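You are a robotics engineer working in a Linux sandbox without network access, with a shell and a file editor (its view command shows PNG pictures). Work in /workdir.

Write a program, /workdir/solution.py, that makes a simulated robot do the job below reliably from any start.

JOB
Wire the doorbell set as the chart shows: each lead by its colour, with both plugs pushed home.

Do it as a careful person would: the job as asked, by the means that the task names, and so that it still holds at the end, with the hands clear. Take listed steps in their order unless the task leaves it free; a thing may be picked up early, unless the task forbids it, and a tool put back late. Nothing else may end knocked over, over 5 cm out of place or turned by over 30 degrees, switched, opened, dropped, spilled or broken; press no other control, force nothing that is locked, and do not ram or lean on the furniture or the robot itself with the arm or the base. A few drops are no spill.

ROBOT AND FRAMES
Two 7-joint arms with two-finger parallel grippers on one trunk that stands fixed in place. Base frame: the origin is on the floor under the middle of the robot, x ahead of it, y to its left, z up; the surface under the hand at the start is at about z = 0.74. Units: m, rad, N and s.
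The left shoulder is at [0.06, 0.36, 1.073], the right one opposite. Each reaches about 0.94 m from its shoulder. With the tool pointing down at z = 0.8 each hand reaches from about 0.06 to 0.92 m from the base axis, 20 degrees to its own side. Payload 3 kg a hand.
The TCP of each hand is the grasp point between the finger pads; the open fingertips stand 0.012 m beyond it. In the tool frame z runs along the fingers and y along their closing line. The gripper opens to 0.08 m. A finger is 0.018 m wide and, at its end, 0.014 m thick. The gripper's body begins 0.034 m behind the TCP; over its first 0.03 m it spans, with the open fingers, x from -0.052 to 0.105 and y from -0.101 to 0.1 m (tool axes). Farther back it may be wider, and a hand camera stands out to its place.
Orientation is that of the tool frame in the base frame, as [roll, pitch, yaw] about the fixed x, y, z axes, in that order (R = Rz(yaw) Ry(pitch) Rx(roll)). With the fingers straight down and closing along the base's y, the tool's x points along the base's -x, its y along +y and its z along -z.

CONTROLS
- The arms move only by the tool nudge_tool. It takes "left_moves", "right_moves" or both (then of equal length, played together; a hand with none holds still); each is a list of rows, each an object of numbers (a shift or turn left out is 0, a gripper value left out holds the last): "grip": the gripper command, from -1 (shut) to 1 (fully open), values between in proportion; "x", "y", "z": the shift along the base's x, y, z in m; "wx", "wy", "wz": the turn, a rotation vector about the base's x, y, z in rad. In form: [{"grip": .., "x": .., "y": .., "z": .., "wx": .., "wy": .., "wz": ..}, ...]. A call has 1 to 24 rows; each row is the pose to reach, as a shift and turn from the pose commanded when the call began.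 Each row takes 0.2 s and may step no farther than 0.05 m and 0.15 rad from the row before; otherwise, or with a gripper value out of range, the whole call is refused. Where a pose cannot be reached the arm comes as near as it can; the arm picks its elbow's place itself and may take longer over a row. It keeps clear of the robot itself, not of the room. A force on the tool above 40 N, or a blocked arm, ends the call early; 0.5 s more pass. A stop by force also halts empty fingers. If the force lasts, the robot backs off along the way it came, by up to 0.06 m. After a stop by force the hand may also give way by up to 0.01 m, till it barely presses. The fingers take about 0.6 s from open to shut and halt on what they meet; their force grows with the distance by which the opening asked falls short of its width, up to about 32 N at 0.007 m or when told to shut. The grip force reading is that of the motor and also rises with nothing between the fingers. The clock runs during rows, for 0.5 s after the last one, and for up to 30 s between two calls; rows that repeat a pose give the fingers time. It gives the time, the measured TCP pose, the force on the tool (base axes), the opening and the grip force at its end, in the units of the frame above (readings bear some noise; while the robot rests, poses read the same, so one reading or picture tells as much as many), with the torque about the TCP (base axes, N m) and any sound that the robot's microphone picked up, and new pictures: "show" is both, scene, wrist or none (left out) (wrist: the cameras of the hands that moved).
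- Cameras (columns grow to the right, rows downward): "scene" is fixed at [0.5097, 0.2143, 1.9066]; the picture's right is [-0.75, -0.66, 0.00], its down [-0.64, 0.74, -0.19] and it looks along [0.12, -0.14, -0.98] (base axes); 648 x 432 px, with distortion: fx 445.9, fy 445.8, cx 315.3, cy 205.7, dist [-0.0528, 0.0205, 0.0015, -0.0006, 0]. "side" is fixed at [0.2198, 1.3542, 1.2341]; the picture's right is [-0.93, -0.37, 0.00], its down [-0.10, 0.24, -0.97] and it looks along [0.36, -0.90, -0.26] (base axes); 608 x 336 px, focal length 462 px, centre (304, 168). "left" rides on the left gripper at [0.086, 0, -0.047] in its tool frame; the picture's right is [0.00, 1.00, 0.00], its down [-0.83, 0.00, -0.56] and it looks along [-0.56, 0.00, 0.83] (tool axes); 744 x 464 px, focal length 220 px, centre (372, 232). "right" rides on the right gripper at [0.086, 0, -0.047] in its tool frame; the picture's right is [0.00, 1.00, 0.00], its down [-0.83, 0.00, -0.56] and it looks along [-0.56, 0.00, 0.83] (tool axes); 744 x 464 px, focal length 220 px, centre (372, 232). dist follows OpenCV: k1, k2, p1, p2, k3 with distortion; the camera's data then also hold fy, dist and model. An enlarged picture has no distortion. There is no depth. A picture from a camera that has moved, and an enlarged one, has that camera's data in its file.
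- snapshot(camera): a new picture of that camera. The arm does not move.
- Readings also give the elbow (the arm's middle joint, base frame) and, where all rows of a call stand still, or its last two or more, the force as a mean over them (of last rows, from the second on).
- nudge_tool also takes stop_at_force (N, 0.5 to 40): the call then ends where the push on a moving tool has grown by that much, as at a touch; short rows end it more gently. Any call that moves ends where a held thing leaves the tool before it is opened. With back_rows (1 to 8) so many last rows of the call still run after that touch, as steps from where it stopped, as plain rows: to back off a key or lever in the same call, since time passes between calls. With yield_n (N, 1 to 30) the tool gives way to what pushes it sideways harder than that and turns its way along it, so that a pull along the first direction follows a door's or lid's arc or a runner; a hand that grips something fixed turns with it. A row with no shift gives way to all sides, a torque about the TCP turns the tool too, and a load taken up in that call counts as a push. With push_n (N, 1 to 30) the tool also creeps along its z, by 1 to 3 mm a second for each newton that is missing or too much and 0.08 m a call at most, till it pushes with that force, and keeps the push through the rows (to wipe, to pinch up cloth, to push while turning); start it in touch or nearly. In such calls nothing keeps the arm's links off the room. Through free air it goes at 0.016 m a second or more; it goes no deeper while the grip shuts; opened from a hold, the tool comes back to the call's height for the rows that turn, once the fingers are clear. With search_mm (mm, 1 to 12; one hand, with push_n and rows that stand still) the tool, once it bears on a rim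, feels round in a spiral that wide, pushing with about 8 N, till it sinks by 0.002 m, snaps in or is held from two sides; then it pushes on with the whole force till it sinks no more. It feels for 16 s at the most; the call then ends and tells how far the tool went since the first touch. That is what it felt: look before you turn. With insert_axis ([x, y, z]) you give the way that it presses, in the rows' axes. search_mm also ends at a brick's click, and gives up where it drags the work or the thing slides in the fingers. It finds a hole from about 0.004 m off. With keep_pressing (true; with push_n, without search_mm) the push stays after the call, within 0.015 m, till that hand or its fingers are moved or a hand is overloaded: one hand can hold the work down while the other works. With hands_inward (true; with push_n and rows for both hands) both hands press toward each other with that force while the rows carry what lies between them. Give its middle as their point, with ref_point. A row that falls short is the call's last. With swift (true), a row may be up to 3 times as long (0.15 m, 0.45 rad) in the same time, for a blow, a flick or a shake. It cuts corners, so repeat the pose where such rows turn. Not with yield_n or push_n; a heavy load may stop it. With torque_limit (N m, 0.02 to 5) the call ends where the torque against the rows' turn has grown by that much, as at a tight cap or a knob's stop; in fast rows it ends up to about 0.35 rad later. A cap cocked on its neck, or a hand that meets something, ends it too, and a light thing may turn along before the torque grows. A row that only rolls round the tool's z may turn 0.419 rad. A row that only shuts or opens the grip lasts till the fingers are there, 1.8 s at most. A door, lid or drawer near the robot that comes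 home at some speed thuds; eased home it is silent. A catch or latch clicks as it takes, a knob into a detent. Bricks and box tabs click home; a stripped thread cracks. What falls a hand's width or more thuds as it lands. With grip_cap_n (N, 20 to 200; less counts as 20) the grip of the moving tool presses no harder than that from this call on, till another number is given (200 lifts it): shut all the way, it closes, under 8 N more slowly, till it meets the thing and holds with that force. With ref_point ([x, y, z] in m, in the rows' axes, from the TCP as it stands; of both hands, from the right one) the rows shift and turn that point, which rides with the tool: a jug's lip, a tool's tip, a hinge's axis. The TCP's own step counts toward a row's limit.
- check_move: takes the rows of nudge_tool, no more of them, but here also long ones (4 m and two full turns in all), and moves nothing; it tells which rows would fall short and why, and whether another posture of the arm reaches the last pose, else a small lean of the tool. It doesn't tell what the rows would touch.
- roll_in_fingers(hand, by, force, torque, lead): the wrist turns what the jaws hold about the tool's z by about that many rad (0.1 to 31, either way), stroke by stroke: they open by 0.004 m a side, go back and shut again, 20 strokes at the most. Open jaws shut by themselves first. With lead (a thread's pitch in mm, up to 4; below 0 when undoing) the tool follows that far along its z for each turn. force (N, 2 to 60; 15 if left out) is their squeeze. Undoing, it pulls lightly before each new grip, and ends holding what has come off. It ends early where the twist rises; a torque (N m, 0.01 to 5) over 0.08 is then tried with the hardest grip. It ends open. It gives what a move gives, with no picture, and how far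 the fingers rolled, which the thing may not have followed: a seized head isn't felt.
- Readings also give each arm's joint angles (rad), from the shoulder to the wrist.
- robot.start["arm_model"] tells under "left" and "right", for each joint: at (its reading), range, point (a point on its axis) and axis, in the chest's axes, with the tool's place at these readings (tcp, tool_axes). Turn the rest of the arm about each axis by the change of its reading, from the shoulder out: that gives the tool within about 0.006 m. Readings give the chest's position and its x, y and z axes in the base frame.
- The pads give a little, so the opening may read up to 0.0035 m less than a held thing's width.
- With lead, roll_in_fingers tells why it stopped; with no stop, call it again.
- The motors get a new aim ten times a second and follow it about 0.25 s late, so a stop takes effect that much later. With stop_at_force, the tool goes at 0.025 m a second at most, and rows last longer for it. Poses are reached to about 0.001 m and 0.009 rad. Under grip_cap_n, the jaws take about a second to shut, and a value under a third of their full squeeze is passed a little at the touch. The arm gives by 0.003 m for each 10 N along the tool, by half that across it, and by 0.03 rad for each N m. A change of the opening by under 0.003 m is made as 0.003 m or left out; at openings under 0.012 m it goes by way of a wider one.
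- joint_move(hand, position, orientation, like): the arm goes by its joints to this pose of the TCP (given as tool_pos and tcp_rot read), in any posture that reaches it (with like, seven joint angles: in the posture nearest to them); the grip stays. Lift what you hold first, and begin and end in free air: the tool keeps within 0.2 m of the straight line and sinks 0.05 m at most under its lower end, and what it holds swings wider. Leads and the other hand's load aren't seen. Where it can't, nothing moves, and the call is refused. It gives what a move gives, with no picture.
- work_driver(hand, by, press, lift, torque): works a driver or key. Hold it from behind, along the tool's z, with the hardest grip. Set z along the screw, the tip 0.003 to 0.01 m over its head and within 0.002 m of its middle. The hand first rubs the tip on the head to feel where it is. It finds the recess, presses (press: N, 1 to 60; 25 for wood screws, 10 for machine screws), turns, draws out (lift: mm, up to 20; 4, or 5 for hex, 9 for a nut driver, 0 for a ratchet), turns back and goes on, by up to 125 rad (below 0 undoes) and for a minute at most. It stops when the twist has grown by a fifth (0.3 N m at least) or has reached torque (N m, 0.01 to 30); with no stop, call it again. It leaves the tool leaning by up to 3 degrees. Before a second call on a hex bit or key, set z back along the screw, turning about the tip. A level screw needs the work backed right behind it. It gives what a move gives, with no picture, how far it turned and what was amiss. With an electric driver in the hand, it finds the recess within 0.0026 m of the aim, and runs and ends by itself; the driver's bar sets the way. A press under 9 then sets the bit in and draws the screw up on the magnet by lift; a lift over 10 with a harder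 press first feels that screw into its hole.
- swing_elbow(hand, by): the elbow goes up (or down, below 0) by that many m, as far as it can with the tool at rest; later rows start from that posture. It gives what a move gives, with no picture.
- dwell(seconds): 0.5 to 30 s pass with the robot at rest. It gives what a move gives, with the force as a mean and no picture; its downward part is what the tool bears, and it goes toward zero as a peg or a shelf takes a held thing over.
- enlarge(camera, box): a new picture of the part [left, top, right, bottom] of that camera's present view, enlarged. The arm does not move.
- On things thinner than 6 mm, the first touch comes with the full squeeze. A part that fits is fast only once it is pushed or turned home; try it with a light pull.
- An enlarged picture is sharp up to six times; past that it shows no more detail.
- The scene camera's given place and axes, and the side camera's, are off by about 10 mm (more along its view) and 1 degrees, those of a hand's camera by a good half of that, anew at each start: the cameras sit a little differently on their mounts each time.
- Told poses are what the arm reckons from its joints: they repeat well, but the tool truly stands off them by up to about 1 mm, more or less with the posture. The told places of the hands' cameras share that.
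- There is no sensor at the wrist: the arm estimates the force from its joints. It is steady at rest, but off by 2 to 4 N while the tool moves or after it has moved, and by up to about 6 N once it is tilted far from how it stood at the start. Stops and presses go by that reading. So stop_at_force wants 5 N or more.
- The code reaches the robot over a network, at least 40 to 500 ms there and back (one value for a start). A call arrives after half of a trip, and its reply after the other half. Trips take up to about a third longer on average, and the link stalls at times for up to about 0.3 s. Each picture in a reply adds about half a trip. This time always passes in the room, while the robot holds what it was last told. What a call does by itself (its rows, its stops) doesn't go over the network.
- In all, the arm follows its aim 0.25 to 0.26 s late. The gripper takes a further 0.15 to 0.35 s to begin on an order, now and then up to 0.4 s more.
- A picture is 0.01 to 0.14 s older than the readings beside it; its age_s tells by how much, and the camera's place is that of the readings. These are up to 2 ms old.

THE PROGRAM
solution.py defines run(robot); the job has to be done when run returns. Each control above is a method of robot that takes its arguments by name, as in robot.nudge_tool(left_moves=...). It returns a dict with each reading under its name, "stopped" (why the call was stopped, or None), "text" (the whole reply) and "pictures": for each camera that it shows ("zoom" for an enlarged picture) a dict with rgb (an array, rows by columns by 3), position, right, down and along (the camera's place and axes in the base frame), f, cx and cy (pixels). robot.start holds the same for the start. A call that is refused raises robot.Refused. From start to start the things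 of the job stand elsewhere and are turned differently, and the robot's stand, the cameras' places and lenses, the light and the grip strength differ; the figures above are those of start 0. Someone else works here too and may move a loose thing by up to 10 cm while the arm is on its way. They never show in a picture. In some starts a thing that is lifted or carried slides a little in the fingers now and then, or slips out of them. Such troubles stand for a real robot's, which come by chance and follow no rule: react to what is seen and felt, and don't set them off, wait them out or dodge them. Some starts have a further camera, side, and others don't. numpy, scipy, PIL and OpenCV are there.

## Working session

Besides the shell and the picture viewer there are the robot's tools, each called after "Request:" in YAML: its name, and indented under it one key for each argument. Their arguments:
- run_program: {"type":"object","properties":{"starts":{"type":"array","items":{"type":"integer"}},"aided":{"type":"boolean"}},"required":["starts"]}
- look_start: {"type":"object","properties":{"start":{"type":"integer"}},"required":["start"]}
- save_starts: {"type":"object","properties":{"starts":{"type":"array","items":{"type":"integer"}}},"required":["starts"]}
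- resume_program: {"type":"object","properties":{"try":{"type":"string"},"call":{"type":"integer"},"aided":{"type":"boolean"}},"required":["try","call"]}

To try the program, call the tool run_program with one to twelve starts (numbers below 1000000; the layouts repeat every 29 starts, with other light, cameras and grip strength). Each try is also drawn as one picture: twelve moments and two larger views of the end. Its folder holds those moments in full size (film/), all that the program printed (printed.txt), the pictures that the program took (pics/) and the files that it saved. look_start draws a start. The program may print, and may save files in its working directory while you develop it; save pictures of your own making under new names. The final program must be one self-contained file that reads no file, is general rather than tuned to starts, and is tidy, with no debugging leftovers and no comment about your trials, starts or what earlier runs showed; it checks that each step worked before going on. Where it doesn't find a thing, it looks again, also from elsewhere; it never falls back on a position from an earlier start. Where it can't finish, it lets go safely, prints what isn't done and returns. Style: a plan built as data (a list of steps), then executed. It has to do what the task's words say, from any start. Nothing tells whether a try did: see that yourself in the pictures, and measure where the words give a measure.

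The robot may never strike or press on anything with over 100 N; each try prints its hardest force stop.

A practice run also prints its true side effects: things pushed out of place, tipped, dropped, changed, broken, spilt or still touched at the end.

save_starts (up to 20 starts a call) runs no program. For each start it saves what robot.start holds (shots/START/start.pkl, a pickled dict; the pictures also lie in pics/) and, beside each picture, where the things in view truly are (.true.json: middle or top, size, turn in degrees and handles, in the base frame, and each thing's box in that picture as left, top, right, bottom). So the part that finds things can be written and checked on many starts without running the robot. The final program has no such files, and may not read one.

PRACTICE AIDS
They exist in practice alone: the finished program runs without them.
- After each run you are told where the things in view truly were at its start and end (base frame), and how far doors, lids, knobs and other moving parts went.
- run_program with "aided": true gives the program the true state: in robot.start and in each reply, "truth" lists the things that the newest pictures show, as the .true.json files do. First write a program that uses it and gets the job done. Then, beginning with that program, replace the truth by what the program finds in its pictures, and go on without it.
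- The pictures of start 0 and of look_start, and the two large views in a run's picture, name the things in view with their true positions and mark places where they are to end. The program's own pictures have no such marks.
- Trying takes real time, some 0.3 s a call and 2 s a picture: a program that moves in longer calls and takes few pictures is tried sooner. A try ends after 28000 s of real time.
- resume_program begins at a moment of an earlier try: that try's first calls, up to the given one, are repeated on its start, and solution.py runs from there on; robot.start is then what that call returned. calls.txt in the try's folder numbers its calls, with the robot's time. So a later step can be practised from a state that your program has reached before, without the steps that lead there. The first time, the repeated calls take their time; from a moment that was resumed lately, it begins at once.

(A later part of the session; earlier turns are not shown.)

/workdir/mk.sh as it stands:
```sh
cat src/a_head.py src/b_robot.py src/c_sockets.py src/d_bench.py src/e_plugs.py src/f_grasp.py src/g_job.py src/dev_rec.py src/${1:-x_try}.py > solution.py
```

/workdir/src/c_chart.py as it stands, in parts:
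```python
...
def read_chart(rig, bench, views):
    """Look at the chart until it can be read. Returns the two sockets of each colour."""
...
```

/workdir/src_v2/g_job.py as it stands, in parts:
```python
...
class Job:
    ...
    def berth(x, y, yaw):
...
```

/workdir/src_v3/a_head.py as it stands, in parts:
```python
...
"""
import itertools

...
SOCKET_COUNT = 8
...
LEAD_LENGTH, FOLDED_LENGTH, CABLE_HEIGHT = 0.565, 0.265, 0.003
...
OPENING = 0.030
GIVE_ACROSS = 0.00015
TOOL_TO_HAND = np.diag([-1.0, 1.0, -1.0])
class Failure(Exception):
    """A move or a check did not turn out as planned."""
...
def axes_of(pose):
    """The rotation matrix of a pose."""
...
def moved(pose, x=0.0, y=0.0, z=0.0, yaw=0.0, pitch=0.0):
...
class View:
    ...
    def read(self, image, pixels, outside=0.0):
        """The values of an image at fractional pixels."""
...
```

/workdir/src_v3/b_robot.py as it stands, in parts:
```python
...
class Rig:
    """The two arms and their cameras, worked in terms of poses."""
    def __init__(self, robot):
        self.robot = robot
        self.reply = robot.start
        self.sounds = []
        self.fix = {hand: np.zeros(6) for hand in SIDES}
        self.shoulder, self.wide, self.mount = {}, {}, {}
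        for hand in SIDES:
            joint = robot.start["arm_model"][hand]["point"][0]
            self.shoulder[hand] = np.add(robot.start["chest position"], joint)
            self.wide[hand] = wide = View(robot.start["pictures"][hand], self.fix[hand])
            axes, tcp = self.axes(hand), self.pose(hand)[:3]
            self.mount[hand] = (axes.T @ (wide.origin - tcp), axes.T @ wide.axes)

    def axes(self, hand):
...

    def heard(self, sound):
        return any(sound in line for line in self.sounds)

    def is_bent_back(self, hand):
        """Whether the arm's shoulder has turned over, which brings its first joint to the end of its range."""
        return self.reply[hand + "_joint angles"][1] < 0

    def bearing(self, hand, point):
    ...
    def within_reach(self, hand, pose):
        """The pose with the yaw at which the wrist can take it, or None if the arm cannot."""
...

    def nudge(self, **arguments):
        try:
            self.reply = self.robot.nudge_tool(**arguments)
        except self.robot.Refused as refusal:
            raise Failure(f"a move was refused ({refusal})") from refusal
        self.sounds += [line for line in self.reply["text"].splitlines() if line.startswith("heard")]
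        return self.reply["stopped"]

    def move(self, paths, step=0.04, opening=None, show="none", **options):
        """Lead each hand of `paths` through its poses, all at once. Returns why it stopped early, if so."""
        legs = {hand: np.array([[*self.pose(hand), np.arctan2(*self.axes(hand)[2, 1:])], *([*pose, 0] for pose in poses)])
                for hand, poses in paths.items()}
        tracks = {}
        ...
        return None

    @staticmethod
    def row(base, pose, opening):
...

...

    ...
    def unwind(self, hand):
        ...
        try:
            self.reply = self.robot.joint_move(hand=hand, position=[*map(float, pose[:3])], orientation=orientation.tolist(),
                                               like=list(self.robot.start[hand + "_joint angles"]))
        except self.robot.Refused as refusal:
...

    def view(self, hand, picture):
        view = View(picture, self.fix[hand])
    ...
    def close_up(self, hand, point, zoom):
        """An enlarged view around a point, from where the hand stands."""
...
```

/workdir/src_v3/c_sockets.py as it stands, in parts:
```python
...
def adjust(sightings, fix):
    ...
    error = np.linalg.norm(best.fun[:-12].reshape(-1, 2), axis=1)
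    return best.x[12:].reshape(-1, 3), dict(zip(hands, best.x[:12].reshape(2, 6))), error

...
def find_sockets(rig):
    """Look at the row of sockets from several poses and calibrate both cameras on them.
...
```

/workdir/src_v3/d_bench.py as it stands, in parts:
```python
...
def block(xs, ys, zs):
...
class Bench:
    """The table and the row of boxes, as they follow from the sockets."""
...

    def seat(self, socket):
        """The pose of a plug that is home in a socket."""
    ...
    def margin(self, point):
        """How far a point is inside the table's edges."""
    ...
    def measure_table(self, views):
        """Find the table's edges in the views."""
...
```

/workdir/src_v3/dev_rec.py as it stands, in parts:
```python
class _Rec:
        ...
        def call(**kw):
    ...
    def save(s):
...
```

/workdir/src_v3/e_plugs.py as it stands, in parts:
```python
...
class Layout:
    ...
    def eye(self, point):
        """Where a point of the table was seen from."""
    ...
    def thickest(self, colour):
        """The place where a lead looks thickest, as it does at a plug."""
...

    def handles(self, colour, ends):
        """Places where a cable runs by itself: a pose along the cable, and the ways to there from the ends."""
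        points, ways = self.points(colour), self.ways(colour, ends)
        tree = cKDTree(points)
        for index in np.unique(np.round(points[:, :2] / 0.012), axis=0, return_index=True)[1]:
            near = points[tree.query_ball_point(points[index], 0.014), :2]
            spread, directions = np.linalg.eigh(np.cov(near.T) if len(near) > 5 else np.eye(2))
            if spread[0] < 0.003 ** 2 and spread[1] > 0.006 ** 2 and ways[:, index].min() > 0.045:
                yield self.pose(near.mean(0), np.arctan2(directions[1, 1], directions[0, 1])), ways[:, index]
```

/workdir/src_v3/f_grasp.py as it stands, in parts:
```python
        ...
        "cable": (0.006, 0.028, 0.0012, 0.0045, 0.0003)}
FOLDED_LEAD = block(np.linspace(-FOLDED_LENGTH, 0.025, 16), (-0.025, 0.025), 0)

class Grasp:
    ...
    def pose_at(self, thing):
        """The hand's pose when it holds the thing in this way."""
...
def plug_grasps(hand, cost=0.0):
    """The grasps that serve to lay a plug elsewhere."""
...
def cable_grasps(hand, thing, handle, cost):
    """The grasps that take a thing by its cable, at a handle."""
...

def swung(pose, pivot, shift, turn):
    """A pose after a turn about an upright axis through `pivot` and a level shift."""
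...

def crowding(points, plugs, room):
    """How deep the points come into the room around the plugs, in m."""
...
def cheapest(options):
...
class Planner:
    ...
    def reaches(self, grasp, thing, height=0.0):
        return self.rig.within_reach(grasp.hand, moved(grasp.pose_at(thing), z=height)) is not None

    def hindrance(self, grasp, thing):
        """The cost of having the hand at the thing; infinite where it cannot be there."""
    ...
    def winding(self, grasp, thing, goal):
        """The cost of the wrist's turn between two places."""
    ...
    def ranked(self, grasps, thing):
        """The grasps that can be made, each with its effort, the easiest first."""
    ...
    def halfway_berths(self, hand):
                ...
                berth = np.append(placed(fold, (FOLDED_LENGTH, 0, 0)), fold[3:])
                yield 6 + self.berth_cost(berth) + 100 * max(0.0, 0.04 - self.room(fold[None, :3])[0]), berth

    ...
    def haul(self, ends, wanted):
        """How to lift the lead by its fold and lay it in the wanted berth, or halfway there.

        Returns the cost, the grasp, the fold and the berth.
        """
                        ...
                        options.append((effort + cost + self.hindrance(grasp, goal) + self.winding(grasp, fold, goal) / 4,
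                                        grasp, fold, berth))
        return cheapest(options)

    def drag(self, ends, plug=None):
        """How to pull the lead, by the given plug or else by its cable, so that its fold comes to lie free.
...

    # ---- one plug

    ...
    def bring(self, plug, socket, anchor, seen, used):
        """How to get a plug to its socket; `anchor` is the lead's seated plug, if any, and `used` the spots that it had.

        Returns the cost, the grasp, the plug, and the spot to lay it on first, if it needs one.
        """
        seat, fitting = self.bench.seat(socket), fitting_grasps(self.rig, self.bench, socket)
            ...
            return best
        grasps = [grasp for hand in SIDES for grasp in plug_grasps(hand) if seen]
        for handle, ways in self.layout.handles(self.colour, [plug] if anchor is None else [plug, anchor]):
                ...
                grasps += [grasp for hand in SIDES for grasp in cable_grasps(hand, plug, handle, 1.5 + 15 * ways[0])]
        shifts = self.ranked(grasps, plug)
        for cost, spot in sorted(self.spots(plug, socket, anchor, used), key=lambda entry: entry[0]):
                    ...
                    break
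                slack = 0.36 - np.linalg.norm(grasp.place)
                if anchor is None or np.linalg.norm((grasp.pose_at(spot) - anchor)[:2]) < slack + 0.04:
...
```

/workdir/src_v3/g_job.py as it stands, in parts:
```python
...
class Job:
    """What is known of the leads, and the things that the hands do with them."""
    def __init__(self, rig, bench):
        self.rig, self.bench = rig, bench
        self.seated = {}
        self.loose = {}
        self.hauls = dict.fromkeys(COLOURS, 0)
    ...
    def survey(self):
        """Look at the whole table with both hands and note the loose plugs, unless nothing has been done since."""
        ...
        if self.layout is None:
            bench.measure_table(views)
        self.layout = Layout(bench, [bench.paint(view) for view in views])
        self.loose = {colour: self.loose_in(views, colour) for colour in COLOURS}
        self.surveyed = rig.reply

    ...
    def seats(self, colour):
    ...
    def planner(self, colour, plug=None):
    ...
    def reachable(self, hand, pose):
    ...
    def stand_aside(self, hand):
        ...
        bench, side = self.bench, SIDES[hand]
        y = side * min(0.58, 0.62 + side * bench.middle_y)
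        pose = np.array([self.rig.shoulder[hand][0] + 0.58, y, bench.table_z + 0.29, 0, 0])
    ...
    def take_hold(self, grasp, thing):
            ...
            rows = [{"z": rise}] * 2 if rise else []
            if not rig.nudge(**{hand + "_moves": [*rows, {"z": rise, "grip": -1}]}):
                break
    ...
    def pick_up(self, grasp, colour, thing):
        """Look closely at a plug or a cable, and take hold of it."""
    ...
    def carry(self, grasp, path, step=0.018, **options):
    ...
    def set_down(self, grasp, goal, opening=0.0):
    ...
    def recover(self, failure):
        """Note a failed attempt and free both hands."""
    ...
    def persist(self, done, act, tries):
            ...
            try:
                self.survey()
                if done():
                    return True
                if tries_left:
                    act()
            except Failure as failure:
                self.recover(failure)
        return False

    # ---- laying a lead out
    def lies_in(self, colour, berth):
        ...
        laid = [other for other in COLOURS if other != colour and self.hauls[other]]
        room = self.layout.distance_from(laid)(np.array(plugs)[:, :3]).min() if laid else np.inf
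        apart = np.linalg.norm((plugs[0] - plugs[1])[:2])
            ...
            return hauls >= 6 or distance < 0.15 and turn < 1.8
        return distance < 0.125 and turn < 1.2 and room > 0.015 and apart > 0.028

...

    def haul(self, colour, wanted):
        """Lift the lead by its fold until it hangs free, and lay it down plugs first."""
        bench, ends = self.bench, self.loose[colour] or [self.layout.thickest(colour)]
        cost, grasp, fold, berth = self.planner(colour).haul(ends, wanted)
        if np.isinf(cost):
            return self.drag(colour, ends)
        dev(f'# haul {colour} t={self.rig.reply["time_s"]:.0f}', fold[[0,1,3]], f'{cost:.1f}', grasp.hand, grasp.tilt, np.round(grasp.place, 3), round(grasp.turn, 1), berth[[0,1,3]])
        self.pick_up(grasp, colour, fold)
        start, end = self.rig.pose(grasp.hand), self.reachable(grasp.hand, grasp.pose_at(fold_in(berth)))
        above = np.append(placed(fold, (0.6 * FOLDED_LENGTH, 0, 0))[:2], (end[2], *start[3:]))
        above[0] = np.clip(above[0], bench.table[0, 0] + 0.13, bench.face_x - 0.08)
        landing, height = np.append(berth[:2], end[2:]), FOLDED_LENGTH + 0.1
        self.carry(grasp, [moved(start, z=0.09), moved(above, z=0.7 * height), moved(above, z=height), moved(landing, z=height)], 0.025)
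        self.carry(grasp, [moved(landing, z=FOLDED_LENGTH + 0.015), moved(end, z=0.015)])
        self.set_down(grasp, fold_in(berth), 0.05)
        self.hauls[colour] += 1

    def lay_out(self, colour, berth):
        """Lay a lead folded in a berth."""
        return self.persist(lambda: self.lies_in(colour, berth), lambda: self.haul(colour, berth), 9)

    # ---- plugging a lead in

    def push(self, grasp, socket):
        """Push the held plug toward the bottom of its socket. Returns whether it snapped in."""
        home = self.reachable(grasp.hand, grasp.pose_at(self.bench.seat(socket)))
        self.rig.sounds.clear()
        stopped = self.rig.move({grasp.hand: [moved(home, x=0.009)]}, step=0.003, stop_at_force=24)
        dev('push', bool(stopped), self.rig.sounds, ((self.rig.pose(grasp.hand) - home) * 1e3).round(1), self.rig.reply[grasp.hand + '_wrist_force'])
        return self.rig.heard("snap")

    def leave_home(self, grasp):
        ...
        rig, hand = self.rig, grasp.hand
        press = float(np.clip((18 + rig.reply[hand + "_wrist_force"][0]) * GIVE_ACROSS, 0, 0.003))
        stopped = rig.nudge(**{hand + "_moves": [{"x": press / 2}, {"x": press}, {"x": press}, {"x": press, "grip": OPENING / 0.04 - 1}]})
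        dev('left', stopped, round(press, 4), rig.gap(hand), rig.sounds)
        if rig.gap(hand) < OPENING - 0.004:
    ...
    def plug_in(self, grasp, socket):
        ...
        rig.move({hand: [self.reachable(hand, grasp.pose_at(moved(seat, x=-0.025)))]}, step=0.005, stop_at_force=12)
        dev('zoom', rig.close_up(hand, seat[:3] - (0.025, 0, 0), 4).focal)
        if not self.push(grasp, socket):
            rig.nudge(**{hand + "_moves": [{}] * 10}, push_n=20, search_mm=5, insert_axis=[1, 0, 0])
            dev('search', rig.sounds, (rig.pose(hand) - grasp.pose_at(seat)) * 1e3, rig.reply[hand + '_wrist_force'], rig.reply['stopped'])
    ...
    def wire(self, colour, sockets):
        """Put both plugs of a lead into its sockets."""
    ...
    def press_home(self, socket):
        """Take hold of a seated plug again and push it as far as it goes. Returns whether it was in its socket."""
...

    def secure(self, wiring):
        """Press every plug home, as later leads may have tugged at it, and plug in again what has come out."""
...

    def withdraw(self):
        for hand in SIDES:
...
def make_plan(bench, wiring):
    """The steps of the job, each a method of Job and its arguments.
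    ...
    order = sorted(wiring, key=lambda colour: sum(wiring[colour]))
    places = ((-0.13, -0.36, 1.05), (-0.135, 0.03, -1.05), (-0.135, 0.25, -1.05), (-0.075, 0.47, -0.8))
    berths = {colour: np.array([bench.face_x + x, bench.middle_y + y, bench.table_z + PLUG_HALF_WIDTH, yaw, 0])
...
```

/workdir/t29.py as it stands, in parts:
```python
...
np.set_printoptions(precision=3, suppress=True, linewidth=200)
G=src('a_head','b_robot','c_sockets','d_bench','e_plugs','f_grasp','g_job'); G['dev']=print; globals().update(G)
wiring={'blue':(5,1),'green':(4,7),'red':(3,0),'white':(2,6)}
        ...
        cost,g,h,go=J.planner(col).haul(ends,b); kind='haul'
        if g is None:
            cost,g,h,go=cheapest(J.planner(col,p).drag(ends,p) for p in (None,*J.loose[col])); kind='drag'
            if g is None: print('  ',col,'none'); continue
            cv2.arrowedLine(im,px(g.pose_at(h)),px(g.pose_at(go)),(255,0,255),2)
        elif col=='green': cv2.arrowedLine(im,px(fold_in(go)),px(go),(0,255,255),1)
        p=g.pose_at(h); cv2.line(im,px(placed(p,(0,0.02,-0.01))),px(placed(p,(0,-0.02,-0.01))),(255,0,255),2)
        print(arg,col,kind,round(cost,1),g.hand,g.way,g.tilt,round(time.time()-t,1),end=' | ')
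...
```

```bash
cd /workdir && cat mk.sh && python - <<'E'
import re
def sub(f,a,b,n=1):
    s=open('src/'+f).read(); assert s.count(a)==n,(f,a,s.count(a)); open('src/'+f,'w').write(s.replace(a,b))
def between(f,a,b,new):
    s=open('src/'+f).read(); i=s.index(a); j=s.index(b,i); open('src/'+f,'w').write(s[:i]+new+s[j:])

# ---- rig
sub('b_robot.py','''        self.sounds = []
        self.fix''','''        self.sounds = []
        self.wall_y = -np.inf
        self.fix''')
between('b_robot.py','    def heard(','    def is_bent_back','''    def heard(self, sound):
        """Whether a sound has come since this was last asked."""
        before, self.sounds = self.sounds, [line for line in self.sounds if sound not in line]
        return before != self.sounds

''')
between('b_robot.py','    def nudge(','    def move(','''    def call(self, control, **arguments):
        """Use one of the robot's controls. Returns why it stopped early, if so."""
        try:
            self.reply = getattr(self.robot, control)(**arguments)
        except self.robot.Refused as refusal:
            raise Failure(f"a move was refused ({refusal})") from refusal
        self.sounds += [line for line in self.reply["text"].splitlines() if line.startswith("heard")]
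        return self.reply["stopped"]

    def nudge(self, hand, rows, **options):
        return self.call("nudge_tool", **{hand + "_moves": rows}, **options)

    def mind_wall(self, poses):
        """Whether the right elbow nears the wall on the way through the poses. If so, it is drawn in first."""
        tool, elbow = self.pose("right"), np.array(self.reply["right_elbow"])
        if elbow[1] + 0.38 * min(0.0, poses[:, 1].min() - tool[1]) > self.wall_y + 0.29:
            return False
        if (elbow - self.shoulder["right"]) @ axes_of((0, 0, 0, self.bearing("right", tool), 0))[:, 1] < -0.03:
            with contextlib.suppress(Failure):
                self.call("swing_elbow", hand="right", by=0.1)
            dev('swing', elbow, np.array(self.reply["right_elbow"]), (self.pose("right") - tool).round(3), self.reply['time_s'])
        return True

''')
between('b_robot.py','        legs = {hand','    @staticmethod','''        tracks, bases = {}, {}
        for hand, poses in paths.items():
            bases[hand] = (self.pose(hand)[:3], self.axes(hand))
            tracks[hand] = [np.append(self.pose(hand), np.arctan2(*self.axes(hand)[2, 1:]))]
            for pose in poses:
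                start, end = tracks[hand][-1], np.append(pose, 0)
                size = max(np.linalg.norm((end - start)[:3]) / step, np.linalg.norm((end - start)[3:]) / 0.11)
                tracks[hand] += list(np.linspace(start, end, int(size) + 2)[1:])
        count = max(map(len, tracks.values()))
        tracks = {hand: np.array(track[1:] + track[-1:] * (count + 1 - len(track))) for hand, track in tracks.items()}
        while count > 0:
            size = 8 if "right" in tracks and step > 0.01 and self.mind_wall(tracks["right"][:22]) else 22
            size += count == size + 1
            moves = {hand + "_moves": [self.row(bases[hand], pose, opening) for pose in track[:size]]
                     for hand, track in tracks.items()}
            stopped = self.call("nudge_tool", show=show if size >= count else "none", **moves, **options)
            if stopped:
                return stopped
            bases = {hand: (track[:size][-1, :3], axes_of(track[:size][-1])) for hand, track in tracks.items()}
            tracks, count = {hand: track[size:] for hand, track in tracks.items()}, count - size
        return None

''')
between('b_robot.py','''        try:
            self.reply = self.robot.joint_move''','    def view(','''        self.call("joint_move", hand=hand, position=pose[:3].tolist(), orientation=orientation.tolist(),
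                  like=list(self.robot.start[hand + "_joint angles"]))

    def open_to(self, hand, opening):
        self.nudge(hand, [{"grip": opening / 0.04 - 1}])

''')
sub('a_head.py','import itertools','import contextlib\nimport itertools')

# ---- layout
between('e_plugs.py','    def handles(','                yield self.pose(near','''    def handles(self, colour, ends):
        """Places where a cable runs by itself: a pose with x toward the nearest end, and the ways to there from the ends."""
        points, ways = self.points(colour), self.ways(colour, ends)
        tree = cKDTree(points)
        for index in np.unique(np.round(points[:, :2] / 0.012), axis=0, return_index=True)[1]:
            near = tree.query_ball_point(points[index], 0.014)
            piece = points[near, :2]
            spread, directions = np.linalg.eigh(np.cov(piece.T) if len(near) > 5 else np.eye(2))
            if spread[0] < 0.003 ** 2 and spread[1] > 0.006 ** 2 and ways[:, index].min() > 0.045:
                onward = piece[np.argmin(ways[:, near].min(0))] - piece.mean(0)
                x, y = directions[:, 1] * np.copysign(1, onward @ directions[:, 1])
''')
sub('e_plugs.py','yield self.pose(near.mean(0), np.arctan2(directions[1, 1], directions[0, 1])), ways[:, index]','yield self.pose(piece.mean(0), np.arctan2(y, x)), ways[:, index]')
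sub('d_bench.py','''    def seat(self, socket):''','''    @property
    def wall_y(self):
        """The place of the wall that stands at the table's right end."""
        return self.table[0, 1] - 0.05

    def seat(self, socket):''')

# ---- planner
between('f_grasp.py','def swung(','def crowding','')
sub('f_grasp.py','''        return self.rig.within_reach(grasp.hand, moved(grasp.pose_at(thing), z=height)) is not None
''','''        pose = moved(grasp.pose_at(thing), z=height)
        return pose[1] > self.bench.wall_y + 0.15 and self.rig.within_reach(grasp.hand, pose) is not None
''')
sub('f_grasp.py','Returns the cost, the grasp, the fold and the berth.','Returns the cost, the grasp, the fold, and the poses where the plugs land and where the fold is laid.')
sub('f_grasp.py','''                                        grasp, fold, berth))''','''                                        grasp, fold, (berth, goal)))''')
between('f_grasp.py','    def drag(','    # ---- one plug','''    def fetch(self, ends, wanted, plug=None):
        """How to lift the lead by the given plug, or else anywhere by its cable, and stretch it out with its middle free.

        Returns the cost, the grasp, the thing that it holds, and the poses where the far plug lands and the thing is laid.
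        """
        bench, options = self.bench, []
        if plug is None:
            holds = [(grasp, handle, off_middle) for handle, ways in self.layout.handles(self.colour, ends)
                     for off_middle in [min(abs(LEAD_LENGTH / 2 - ways.min()), 0.24)]
                     for hand in SIDES for grasp in cable_grasps(hand, handle, handle, 12 * off_middle)]
        else:
            holds = [(grasp, plug, LEAD_LENGTH / 2) for hand in SIDES for grasp in plug_grasps(hand, 5)]
        holds = sorted(((self.effort(*hold[:2]), *hold) for hold in holds), key=lambda hold: hold[0])
        for effort, grasp, thing, off_middle in holds[:24]:
            length = FOLDED_LENGTH + off_middle
            for x, y, onward in block(bench.face_x - np.array([0.13, 0.16]), bench.middle_y + np.arange(-10, 11) * 0.05, (-1, 1)):
                goal = self.layout.pose((x, y), 0.5 * onward)
                landing, middle = moved(goal, x=0.02, y=-onward * length), moved(goal, x=-0.02, y=-onward * off_middle)
                cost = (effort + 4 * np.maximum(1 - self.room(np.linspace(landing, goal, 20)) / 0.035, 0).mean()
                        + 100 * max(0.0, 0.04 - self.room(middle[None])[0]) + 2 * abs(middle[1] - wanted[1])
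                        + 2 * abs(landing[1] - thing[1]))
                if cost < cheapest(options)[0] and bench.margin(landing) > 0.1 and self.reaches(grasp, landing, length + 0.04):
                    options.append((cost + self.hindrance(grasp, goal) + self.winding(grasp, thing, goal) / 4,
                                    grasp, thing, (landing, goal)))
        return cheapest(options)

''')
between('f_grasp.py','''        grasps = [grasp for hand in SIDES for grasp in plug_grasps(hand) if seen]''','        shifts = self.ranked','''        leashes = {grasp: LEASH for hand in SIDES for grasp in plug_grasps(hand) if seen}
        for handle, ways in self.layout.handles(self.colour, [plug] if anchor is None else [plug, anchor]):
            if ways[0] < min(0.2, 1.001 * ways[-1]):
                ahead, aside = (handle - plug)[:2] @ axes_of(plug)[:2, :2]
                doubt = 6 * (abs(aside) > -0.4 * ahead)
                leashes.update({grasp: min(LEASH - ways[0], ways[-1] - 0.02) for hand in SIDES
                                for grasp in cable_grasps(hand, plug, handle, 1.5 + 15 * ways[0] + doubt)})
''')
sub('f_grasp.py','shifts = self.ranked(grasps, plug)','shifts = self.ranked(leashes, plug)')
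between('f_grasp.py','                slack = 0.36','        return best','''                span = 0.0 if anchor is None else np.linalg.norm((grasp.pose_at(spot) - anchor)[:2])
                total = 2 + cost + effort + 150 * max(0.0, span - leashes[grasp])
                if total < best[0]:
                    total += self.hindrance(grasp, spot) + self.winding(grasp, plug, spot)
                    best = cheapest([best, (total, grasp, plug, spot)])
''')
sub('f_grasp.py','''FOLDED_LEAD = ''','''LEASH = 0.40
FOLDED_LEAD = ''')
sub('f_grasp.py','''`used` the spots that it had.

''','''`used` the spots that it had.

        A grasp is not moved farther from the anchor than the shortest way along the lead allows.
''')

# ---- job
sub('g_job.py','''        self.rig, self.bench = rig, bench
''','''        self.rig, self.bench = rig, bench
        rig.wall_y = bench.wall_y
''')
sub('g_job.py','''            bench.measure_table(views)
''','''            bench.measure_table(views)
            rig.wall_y = bench.wall_y
            dev('table', (bench.table - (bench.face_x, bench.middle_y)).ravel())
''')
sub('g_job.py','y = side * min(0.58, 0.62 + side * bench.middle_y)','y = side * 0.58 + side * min(0.0, side * bench.middle_y)')
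sub('g_job.py','''rig.nudge(**{hand + "_moves": [*rows, {"z": rise, "grip": -1}]})''','''rig.nudge(hand, [*rows, {"z": rise, "grip": -1}])''')
sub('g_job.py','''            try:
                self.survey()
                if done():
                    return True
                if tries_left:
                    act()
            except Failure as failure:
                self.recover(failure)
''','''            try:
                if self.rig.heard("pop"):
                    self.press_all()
                self.survey()
                if done():
                    return True
                if not tries_left or self.failures >= 6:
                    break
                act()
            except Failure as failure:
                self.recover(failure)
''')
sub('g_job.py','apart > 0.028','apart > 0.038')
between('g_job.py','    def drag(','    def lay_out','''    def haul(self, colour, wanted):
        """Lift the lead until it hangs free, and lay it down plugs first.

        It is taken by its fold, to be laid folded; where no hand can get at the fold, it is stretched out first.
        """
        bench, ends = self.bench, self.loose[colour] or [self.layout.thickest(colour)]
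        cost, grasp, thing, route = self.planner(colour).haul(ends, wanted)
        by_fold = np.isfinite(cost)
        if not by_fold:
            cost, grasp, thing, route = cheapest(self.planner(colour, plug).fetch(ends, wanted, plug)
                                                 for plug in (None, *self.loose[colour]))
        if np.isinf(cost):
            raise Failure(f"no hand can get at the {colour} lead")
        dev(f'# {"haul" if by_fold else "fetch"} {colour} t={self.rig.reply["time_s"]:.0f}', thing[[0,1,3]], f'{cost:.1f}', grasp.hand, grasp.way, grasp.tilt, np.round(grasp.place, 3), round(grasp.turn, 1), route[0][[0,1,3]], route[1][:2])
        self.pick_up(grasp, colour, thing)
        start, end = self.rig.pose(grasp.hand), self.reachable(grasp.hand, grasp.pose_at(route[1]))
        x, y = self.layout.points(colour).mean(0)[:2]
        above = np.array([np.clip(x, bench.table[0, 0] + 0.13, bench.face_x - 0.08), y, end[2], *start[3:]])
        landing, length = np.append(route[0][:2], end[2:]), np.linalg.norm((route[1] - route[0])[:2])
        height = length + (0.1 if by_fold else 0.06)
        self.carry(grasp, [moved(start, z=0.09), moved(above, z=0.7 * height), moved(above, z=height), moved(landing, z=height)], 0.025)
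        self.carry(grasp, [moved(landing, z=length + 0.015), moved(end, z=0.015)])
        self.set_down(grasp, route[1], 0.05)
        self.hauls[colour] += int(by_fold)

''')
sub('g_job.py','        self.rig.sounds.clear()\n','        self.rig.heard("snap")\n')
between('g_job.py','        press = float(np.clip((18','        dev(\'left\'','''        press = float(np.clip((10 + rig.reply[hand + "_wrist_force"][0]) * GIVE, -0.004, 0.003))
        stopped = rig.nudge(hand, [{"x": press / 2}, {"x": press}, {"x": press}, {"x": press, "grip": OPENING / 0.04 - 1}])
''')
sub('a_head.py','GIVE_ACROSS = 0.00015','GIVE = 0.0003')
sub('g_job.py','''rig.nudge(**{hand + "_moves": [{}] * 10}, push_n''','''rig.nudge(hand, [{}] * 10, push_n''')
sub('g_job.py','''        dev('zoom', rig.close_up(hand, seat[:3] - (0.025, 0, 0), 4).focal)
''','')
between('g_job.py','    def secure(','    def withdraw','''    def press_all(self):
        """Press every seated plug home, and forget those that have come out."""
        self.seated = {socket: colour for socket, colour in sorted(self.seated.items()) if self.press_home(socket)}
        self.relays.clear()

    def secure(self, wiring):
        """Press every plug home, as later leads may have tugged at it, and plug in again what has come out."""
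        for rounds_left in (2, 1, 0):
            self.press_all()
            if len(self.seated) == SOCKET_COUNT or not rounds_left:
                break
            for colour, sockets in wiring.items():
                if len(self.seats(colour)) < 2:
                    self.wire(colour, sockets)
        return len(self.seated) == SOCKET_COUNT

''')
sub('g_job.py','((-0.13, -0.36, 1.05)','((-0.13, -0.35, 1.05)')
E
cat > src/h_run.py <<'E'
def run(robot):
    rig = Rig(robot)
    try:
        sockets, views = find_sockets(rig)
        dev('cal', sockets, rig.fix)
        bench = Bench(sockets)
        wiring = read_chart(rig, bench, views)
        dev('wiring', wiring)
    except Failure as failure:
        print(f"No lead is wired: {failure}.")
        return
    job = Job(rig, bench)
    for step, *arguments in make_plan(bench, wiring):
        try:
            done = getattr(job, step)(*arguments)
        except Failure as failure:
            print(f"The step {step} broke off: {failure}.")
            done = False
        dev('GAVE UP' if not done else 'ok', step, arguments[:1])
    missing = [colour for colour in wiring if len(job.seats(colour)) < 2]
    print(f"Not done: the {' and '.join(missing)} lead is not plugged in." if missing else "All leads are wired as the chart shows.")


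E
cat > src/x_try.py <<'E'

_LOG=[]
def dev(*a):
    if a[0]=='cal':
        import pickle
        return pickle.dump(a[1:],open('cal.pkl','wb'))
    _LOG.append(f'[{len(_REC.log)-1}] '+' '.join(str(x) for x in a))

_run=run
def run(robot):
    import traceback
    global _REC
    np.set_printoptions(precision=3, suppress=True, linewidth=200)
    _REC=rec=_Rec(robot)
    try:
        _run(rec)
    except Exception:
        dev(traceback.format_exc()); print('CRASH')
    finally:
        rec.save(); open('dev.txt','w').write('\n'.join(_LOG)+'\n')
E
echo 'cat src/a_head.py src/b_robot.py src/c_sockets.py src/d_bench.py src/c_chart.py src/e_plugs.py src/f_grasp.py src/g_job.py src/h_run.py src/dev_rec.py src/x_try.py > solution.py' > mk.sh; sh mk.sh; python -m pyflakes solution.py 2>/dev/null || python -c "import solution"; grep -n "nudge(" solution.py
python - <<'E'
s=open('t29.py').read()
s=s.replace("'f_grasp','g_job')","'f_grasp','g_job')")
i=s.index("        if g is None:\n            cost"); j=s.index("        p=g.pose_at(h)")
s=s[:i]+'''        if g is None:
            cost,g,h,go=cheapest(J.planner(col,p).fetch(ends,b,p) for p in (None,*J.loose[col])); kind='FETCH'
            if g is None: print('  ',col,'none'); continue
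            cv2.arrowedLine(im,px(go[0]),px(go[1]),(255,0,255),2,tipLength=0.04); kind+='%.2f'%np.linalg.norm((go[0]-go[1])[:2])
'''+s[j:]
open('t29.py','w').write(s)
E
python t29.py 012_0 012_1 012_3 012_5 012_11 012_17 012_20 012_23
```

```text
cat src/a_head.py src/b_robot.py src/c_sockets.py src/d_bench.py src/e_plugs.py src/f_grasp.py src/g_job.py src/dev_rec.py src/${1:-x_try}.py > solution.py
185:    def nudge(self, hand, rows, **options):
251:        self.nudge(hand, [{"grip": opening / 0.04 - 1}])
1204:            if not rig.nudge(hand, [*rows, {"z": rise, "grip": -1}]):
1343:        stopped = rig.nudge(hand, [{"x": press / 2}, {"x": press}, {"x": press}, {"x": press, "grip": OPENING / 0.04 - 1}])
1355:            rig.nudge(hand, [{}] * 10, push_n=20, search_mm=5, insert_axis=[1, 0, 0])Traceback (most recent call last):
  File "/workdir/t29.py", line 24, in <module>
    cost,g,h,go=cheapest(J.planner(col,p).fetch(ends,b,p) for p in (None,*J.loose[col])); kind='FETCH'
                ~~~~~~~~^^^^^^^^^^^^^^^^^^^^^^^^^^^^^^^^^^^^^^^^^^^^^^^^^^^^^^^^^^^^^^^^
  File "src/f_grasp.py", line 70, in cheapest
    return min(options, key=lambda option: option[0], default=(np.inf, None, None, None))
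  File "/workdir/t29.py", line 24, in <genexpr>
    cost,g,h,go=cheapest(J.planner(col,p).fetch(ends,b,p) for p in (None,*J.loose[col])); kind='FETCH'
                         ~~~~~~~~~~~~~~~~~~~~~~^^^^^^^^^^
  File "src/f_grasp.py", line 186, in fetch
    cost = (effort + 4 * np.maximum(1 - self.room(np.linspace(landing, goal, 20)) / 0.035, 0).mean()
                                        ~~~~~~~~~^^^^^^^^^^^^^^^^^^^^^^^^^^^^^^^^
  File "src/e_plugs.py", line 153, in at
    cells = (points - self.plane[0, 0])[:, :2].T / self.PITCH
             ~~~~~~~^~~~~~~~~~~~~~~~~~
ValueError: operands could not be broadcast together with shapes (20,5) (3,) 
```

View /workdir/view/a.png

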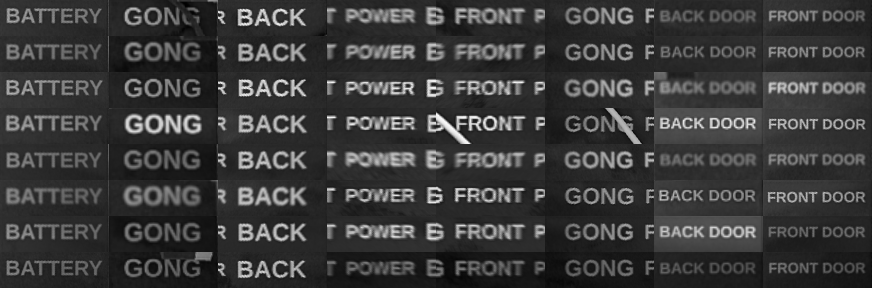

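```bash
cd /workdir && sed -i 's/cells = (points - self.plane\[0, 0\])\[:, :2\].T \/ self.PITCH/cells = (points[:, :2] - self.plane[0, 0, :2]).T \/ self.PITCH/' src/e_plugs.py && sed -i 's/self.layout.distance_from(laid)(np.array(plugs)\[:, :3\])/self.layout.distance_from(laid)(np.array(plugs))/' src/g_job.py && sed -i 's/self.room(fold\[None, :3\])/self.room(fold[None])/' src/f_grasp.py && python t29.py 012_0 012_1 012_3 012_5 012_11 012_17 012_20 012_23
```

```text
012_0 green FETCH0.55 10.5 left ends 0.0 1.2 | 012_0 red haul 0.2 right cable 0.0 0.2 | 012_0 white haul 0.2 left cable 0.0 0.4 | 012_0 blue FETCH0.44 5.0 left cable 0.2 1.0 | 
012_1 green haul 0.2 left cable 0.0 0.4 | 012_1 red haul 0.2 right cable 0.0 0.2 | 012_1 white FETCH0.35 2.6 left cable 0.0 1.9 | 012_1 blue FETCH0.38 1.8 left cable 0.0 1.3 | 
012_3 green FETCH0.35 2.8 right cable 0.0 1.0 | 012_3 red haul 0.5 right cable 0.0 0.2 | 012_3 white haul 2.2 left cable 0.0 0.4 | 012_3 blue haul 3.8 left cable 0.2 0.1 | 
012_5 green haul 9.9 right cable 0.0 0.2 | 012_5 red haul 0.7 right cable 0.0 0.1 | 012_5 white haul 2.8 left cable 0.0 0.3 | 012_5 blue haul 4.2 left cable 0.2 0.2 | 
012_11 green haul 7.6 right cable 0.0 0.3 | 012_11 red haul 0.3 right cable 0.0 0.1 | 012_11 white haul 2.5 left cable 0.0 0.1 | 012_11 blue haul 4.1 left cable 0.35 0.1 | 
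012_17 green FETCH0.45 5.4 right cable 0.0 1.0 | 012_17 red haul 0.1 right cable 0.0 0.3 | 012_17 white haul 3.4 left cable 0.0 0.4 | 012_17 blue haul 4.5 left cable 0.0 0.2 | 
012_20 green haul 6.8 right cable 0.0 0.3 | 012_20 red haul 0.5 right cable 0.0 0.1 | 012_20 white FETCH0.55 7.7 left sides 0.0 1.2 | 012_20 blue haul 2.6 left cable 0.0 0.2 | 
012_23 green haul 6.7 right cable 0.0 0.7 | 012_23 red haul 1.9 right cable 0.35 0.3 | 012_23 white FETCH0.39 1.8 left cable 0.0 2.9 | 012_23 blue FETCH0.55 7.5 left ends 0.15 2.4 | 
```

View /workdir/view/a.png

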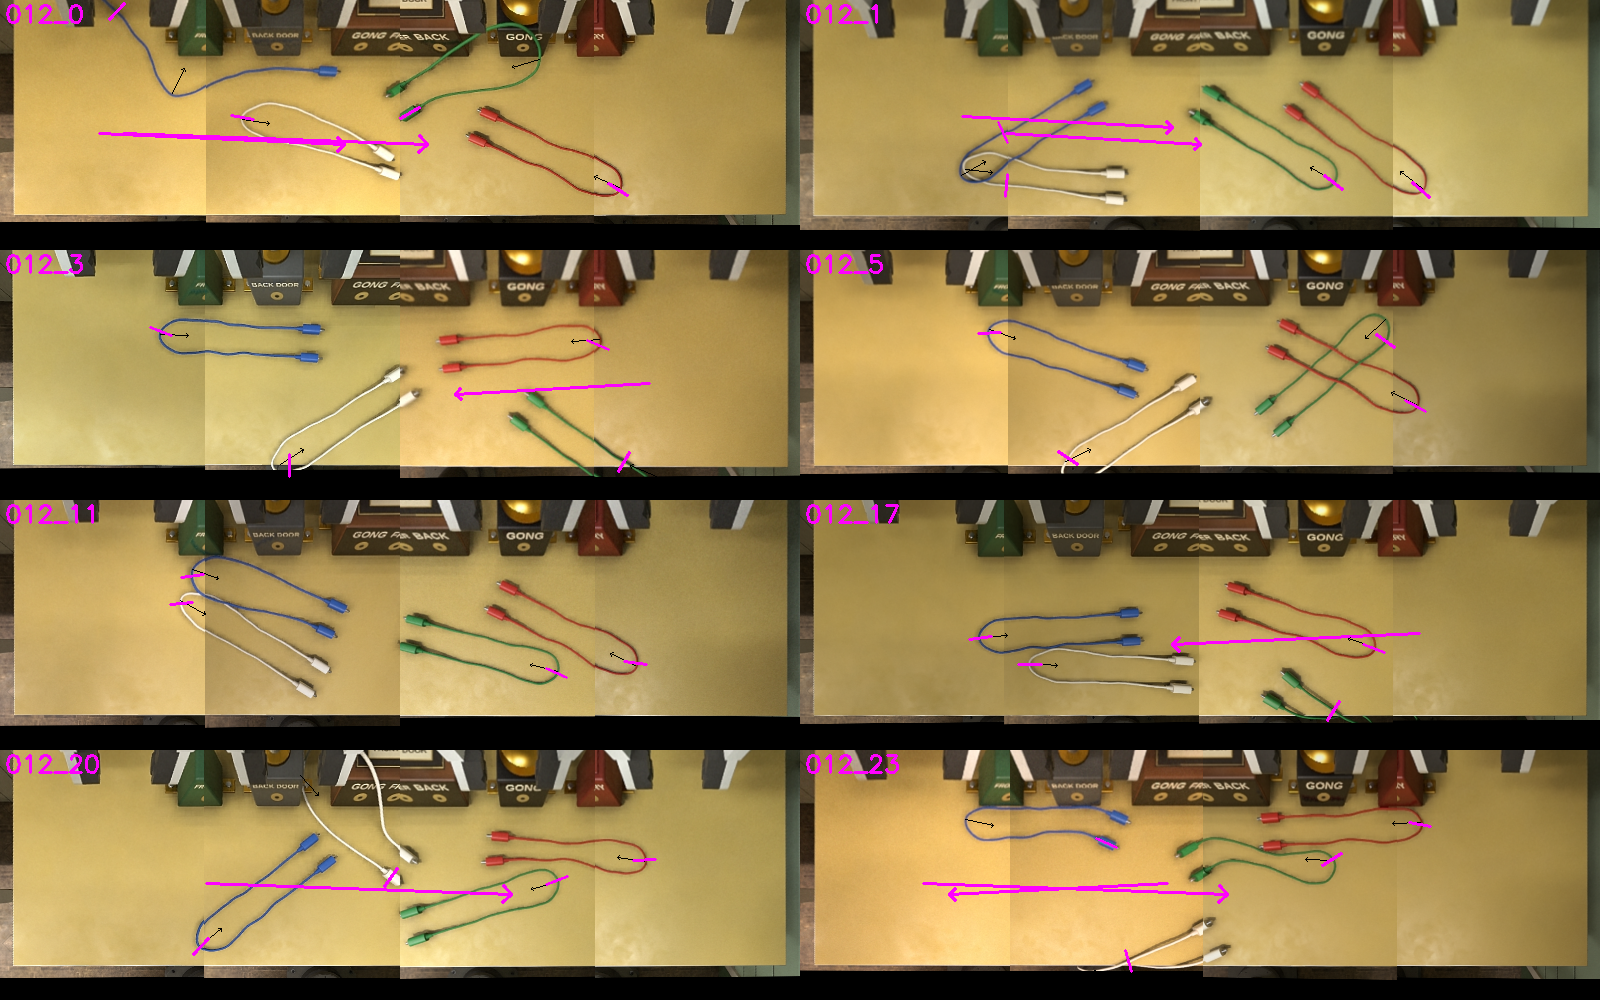

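```bash
cd /workdir && sh mk.sh && cp -r src src_v4 && cat res.py
```

```text
"""res.py prefix : truth summary is only in the tool reply; this prints dev failures"""
import sys,glob,re
for d in sorted(glob.glob(f'runs/{sys.argv[1]}_*'),key=lambda s:int(s.split('start')[1])):
    L=open(d+'/dev.txt').read().splitlines()
    print(d,sum('# ' in l for l in L),'tries')
    for l in L:
        if re.search('FAIL|GAVE|Trace|Error|search|pop',l): print('   ',l[:170])
```

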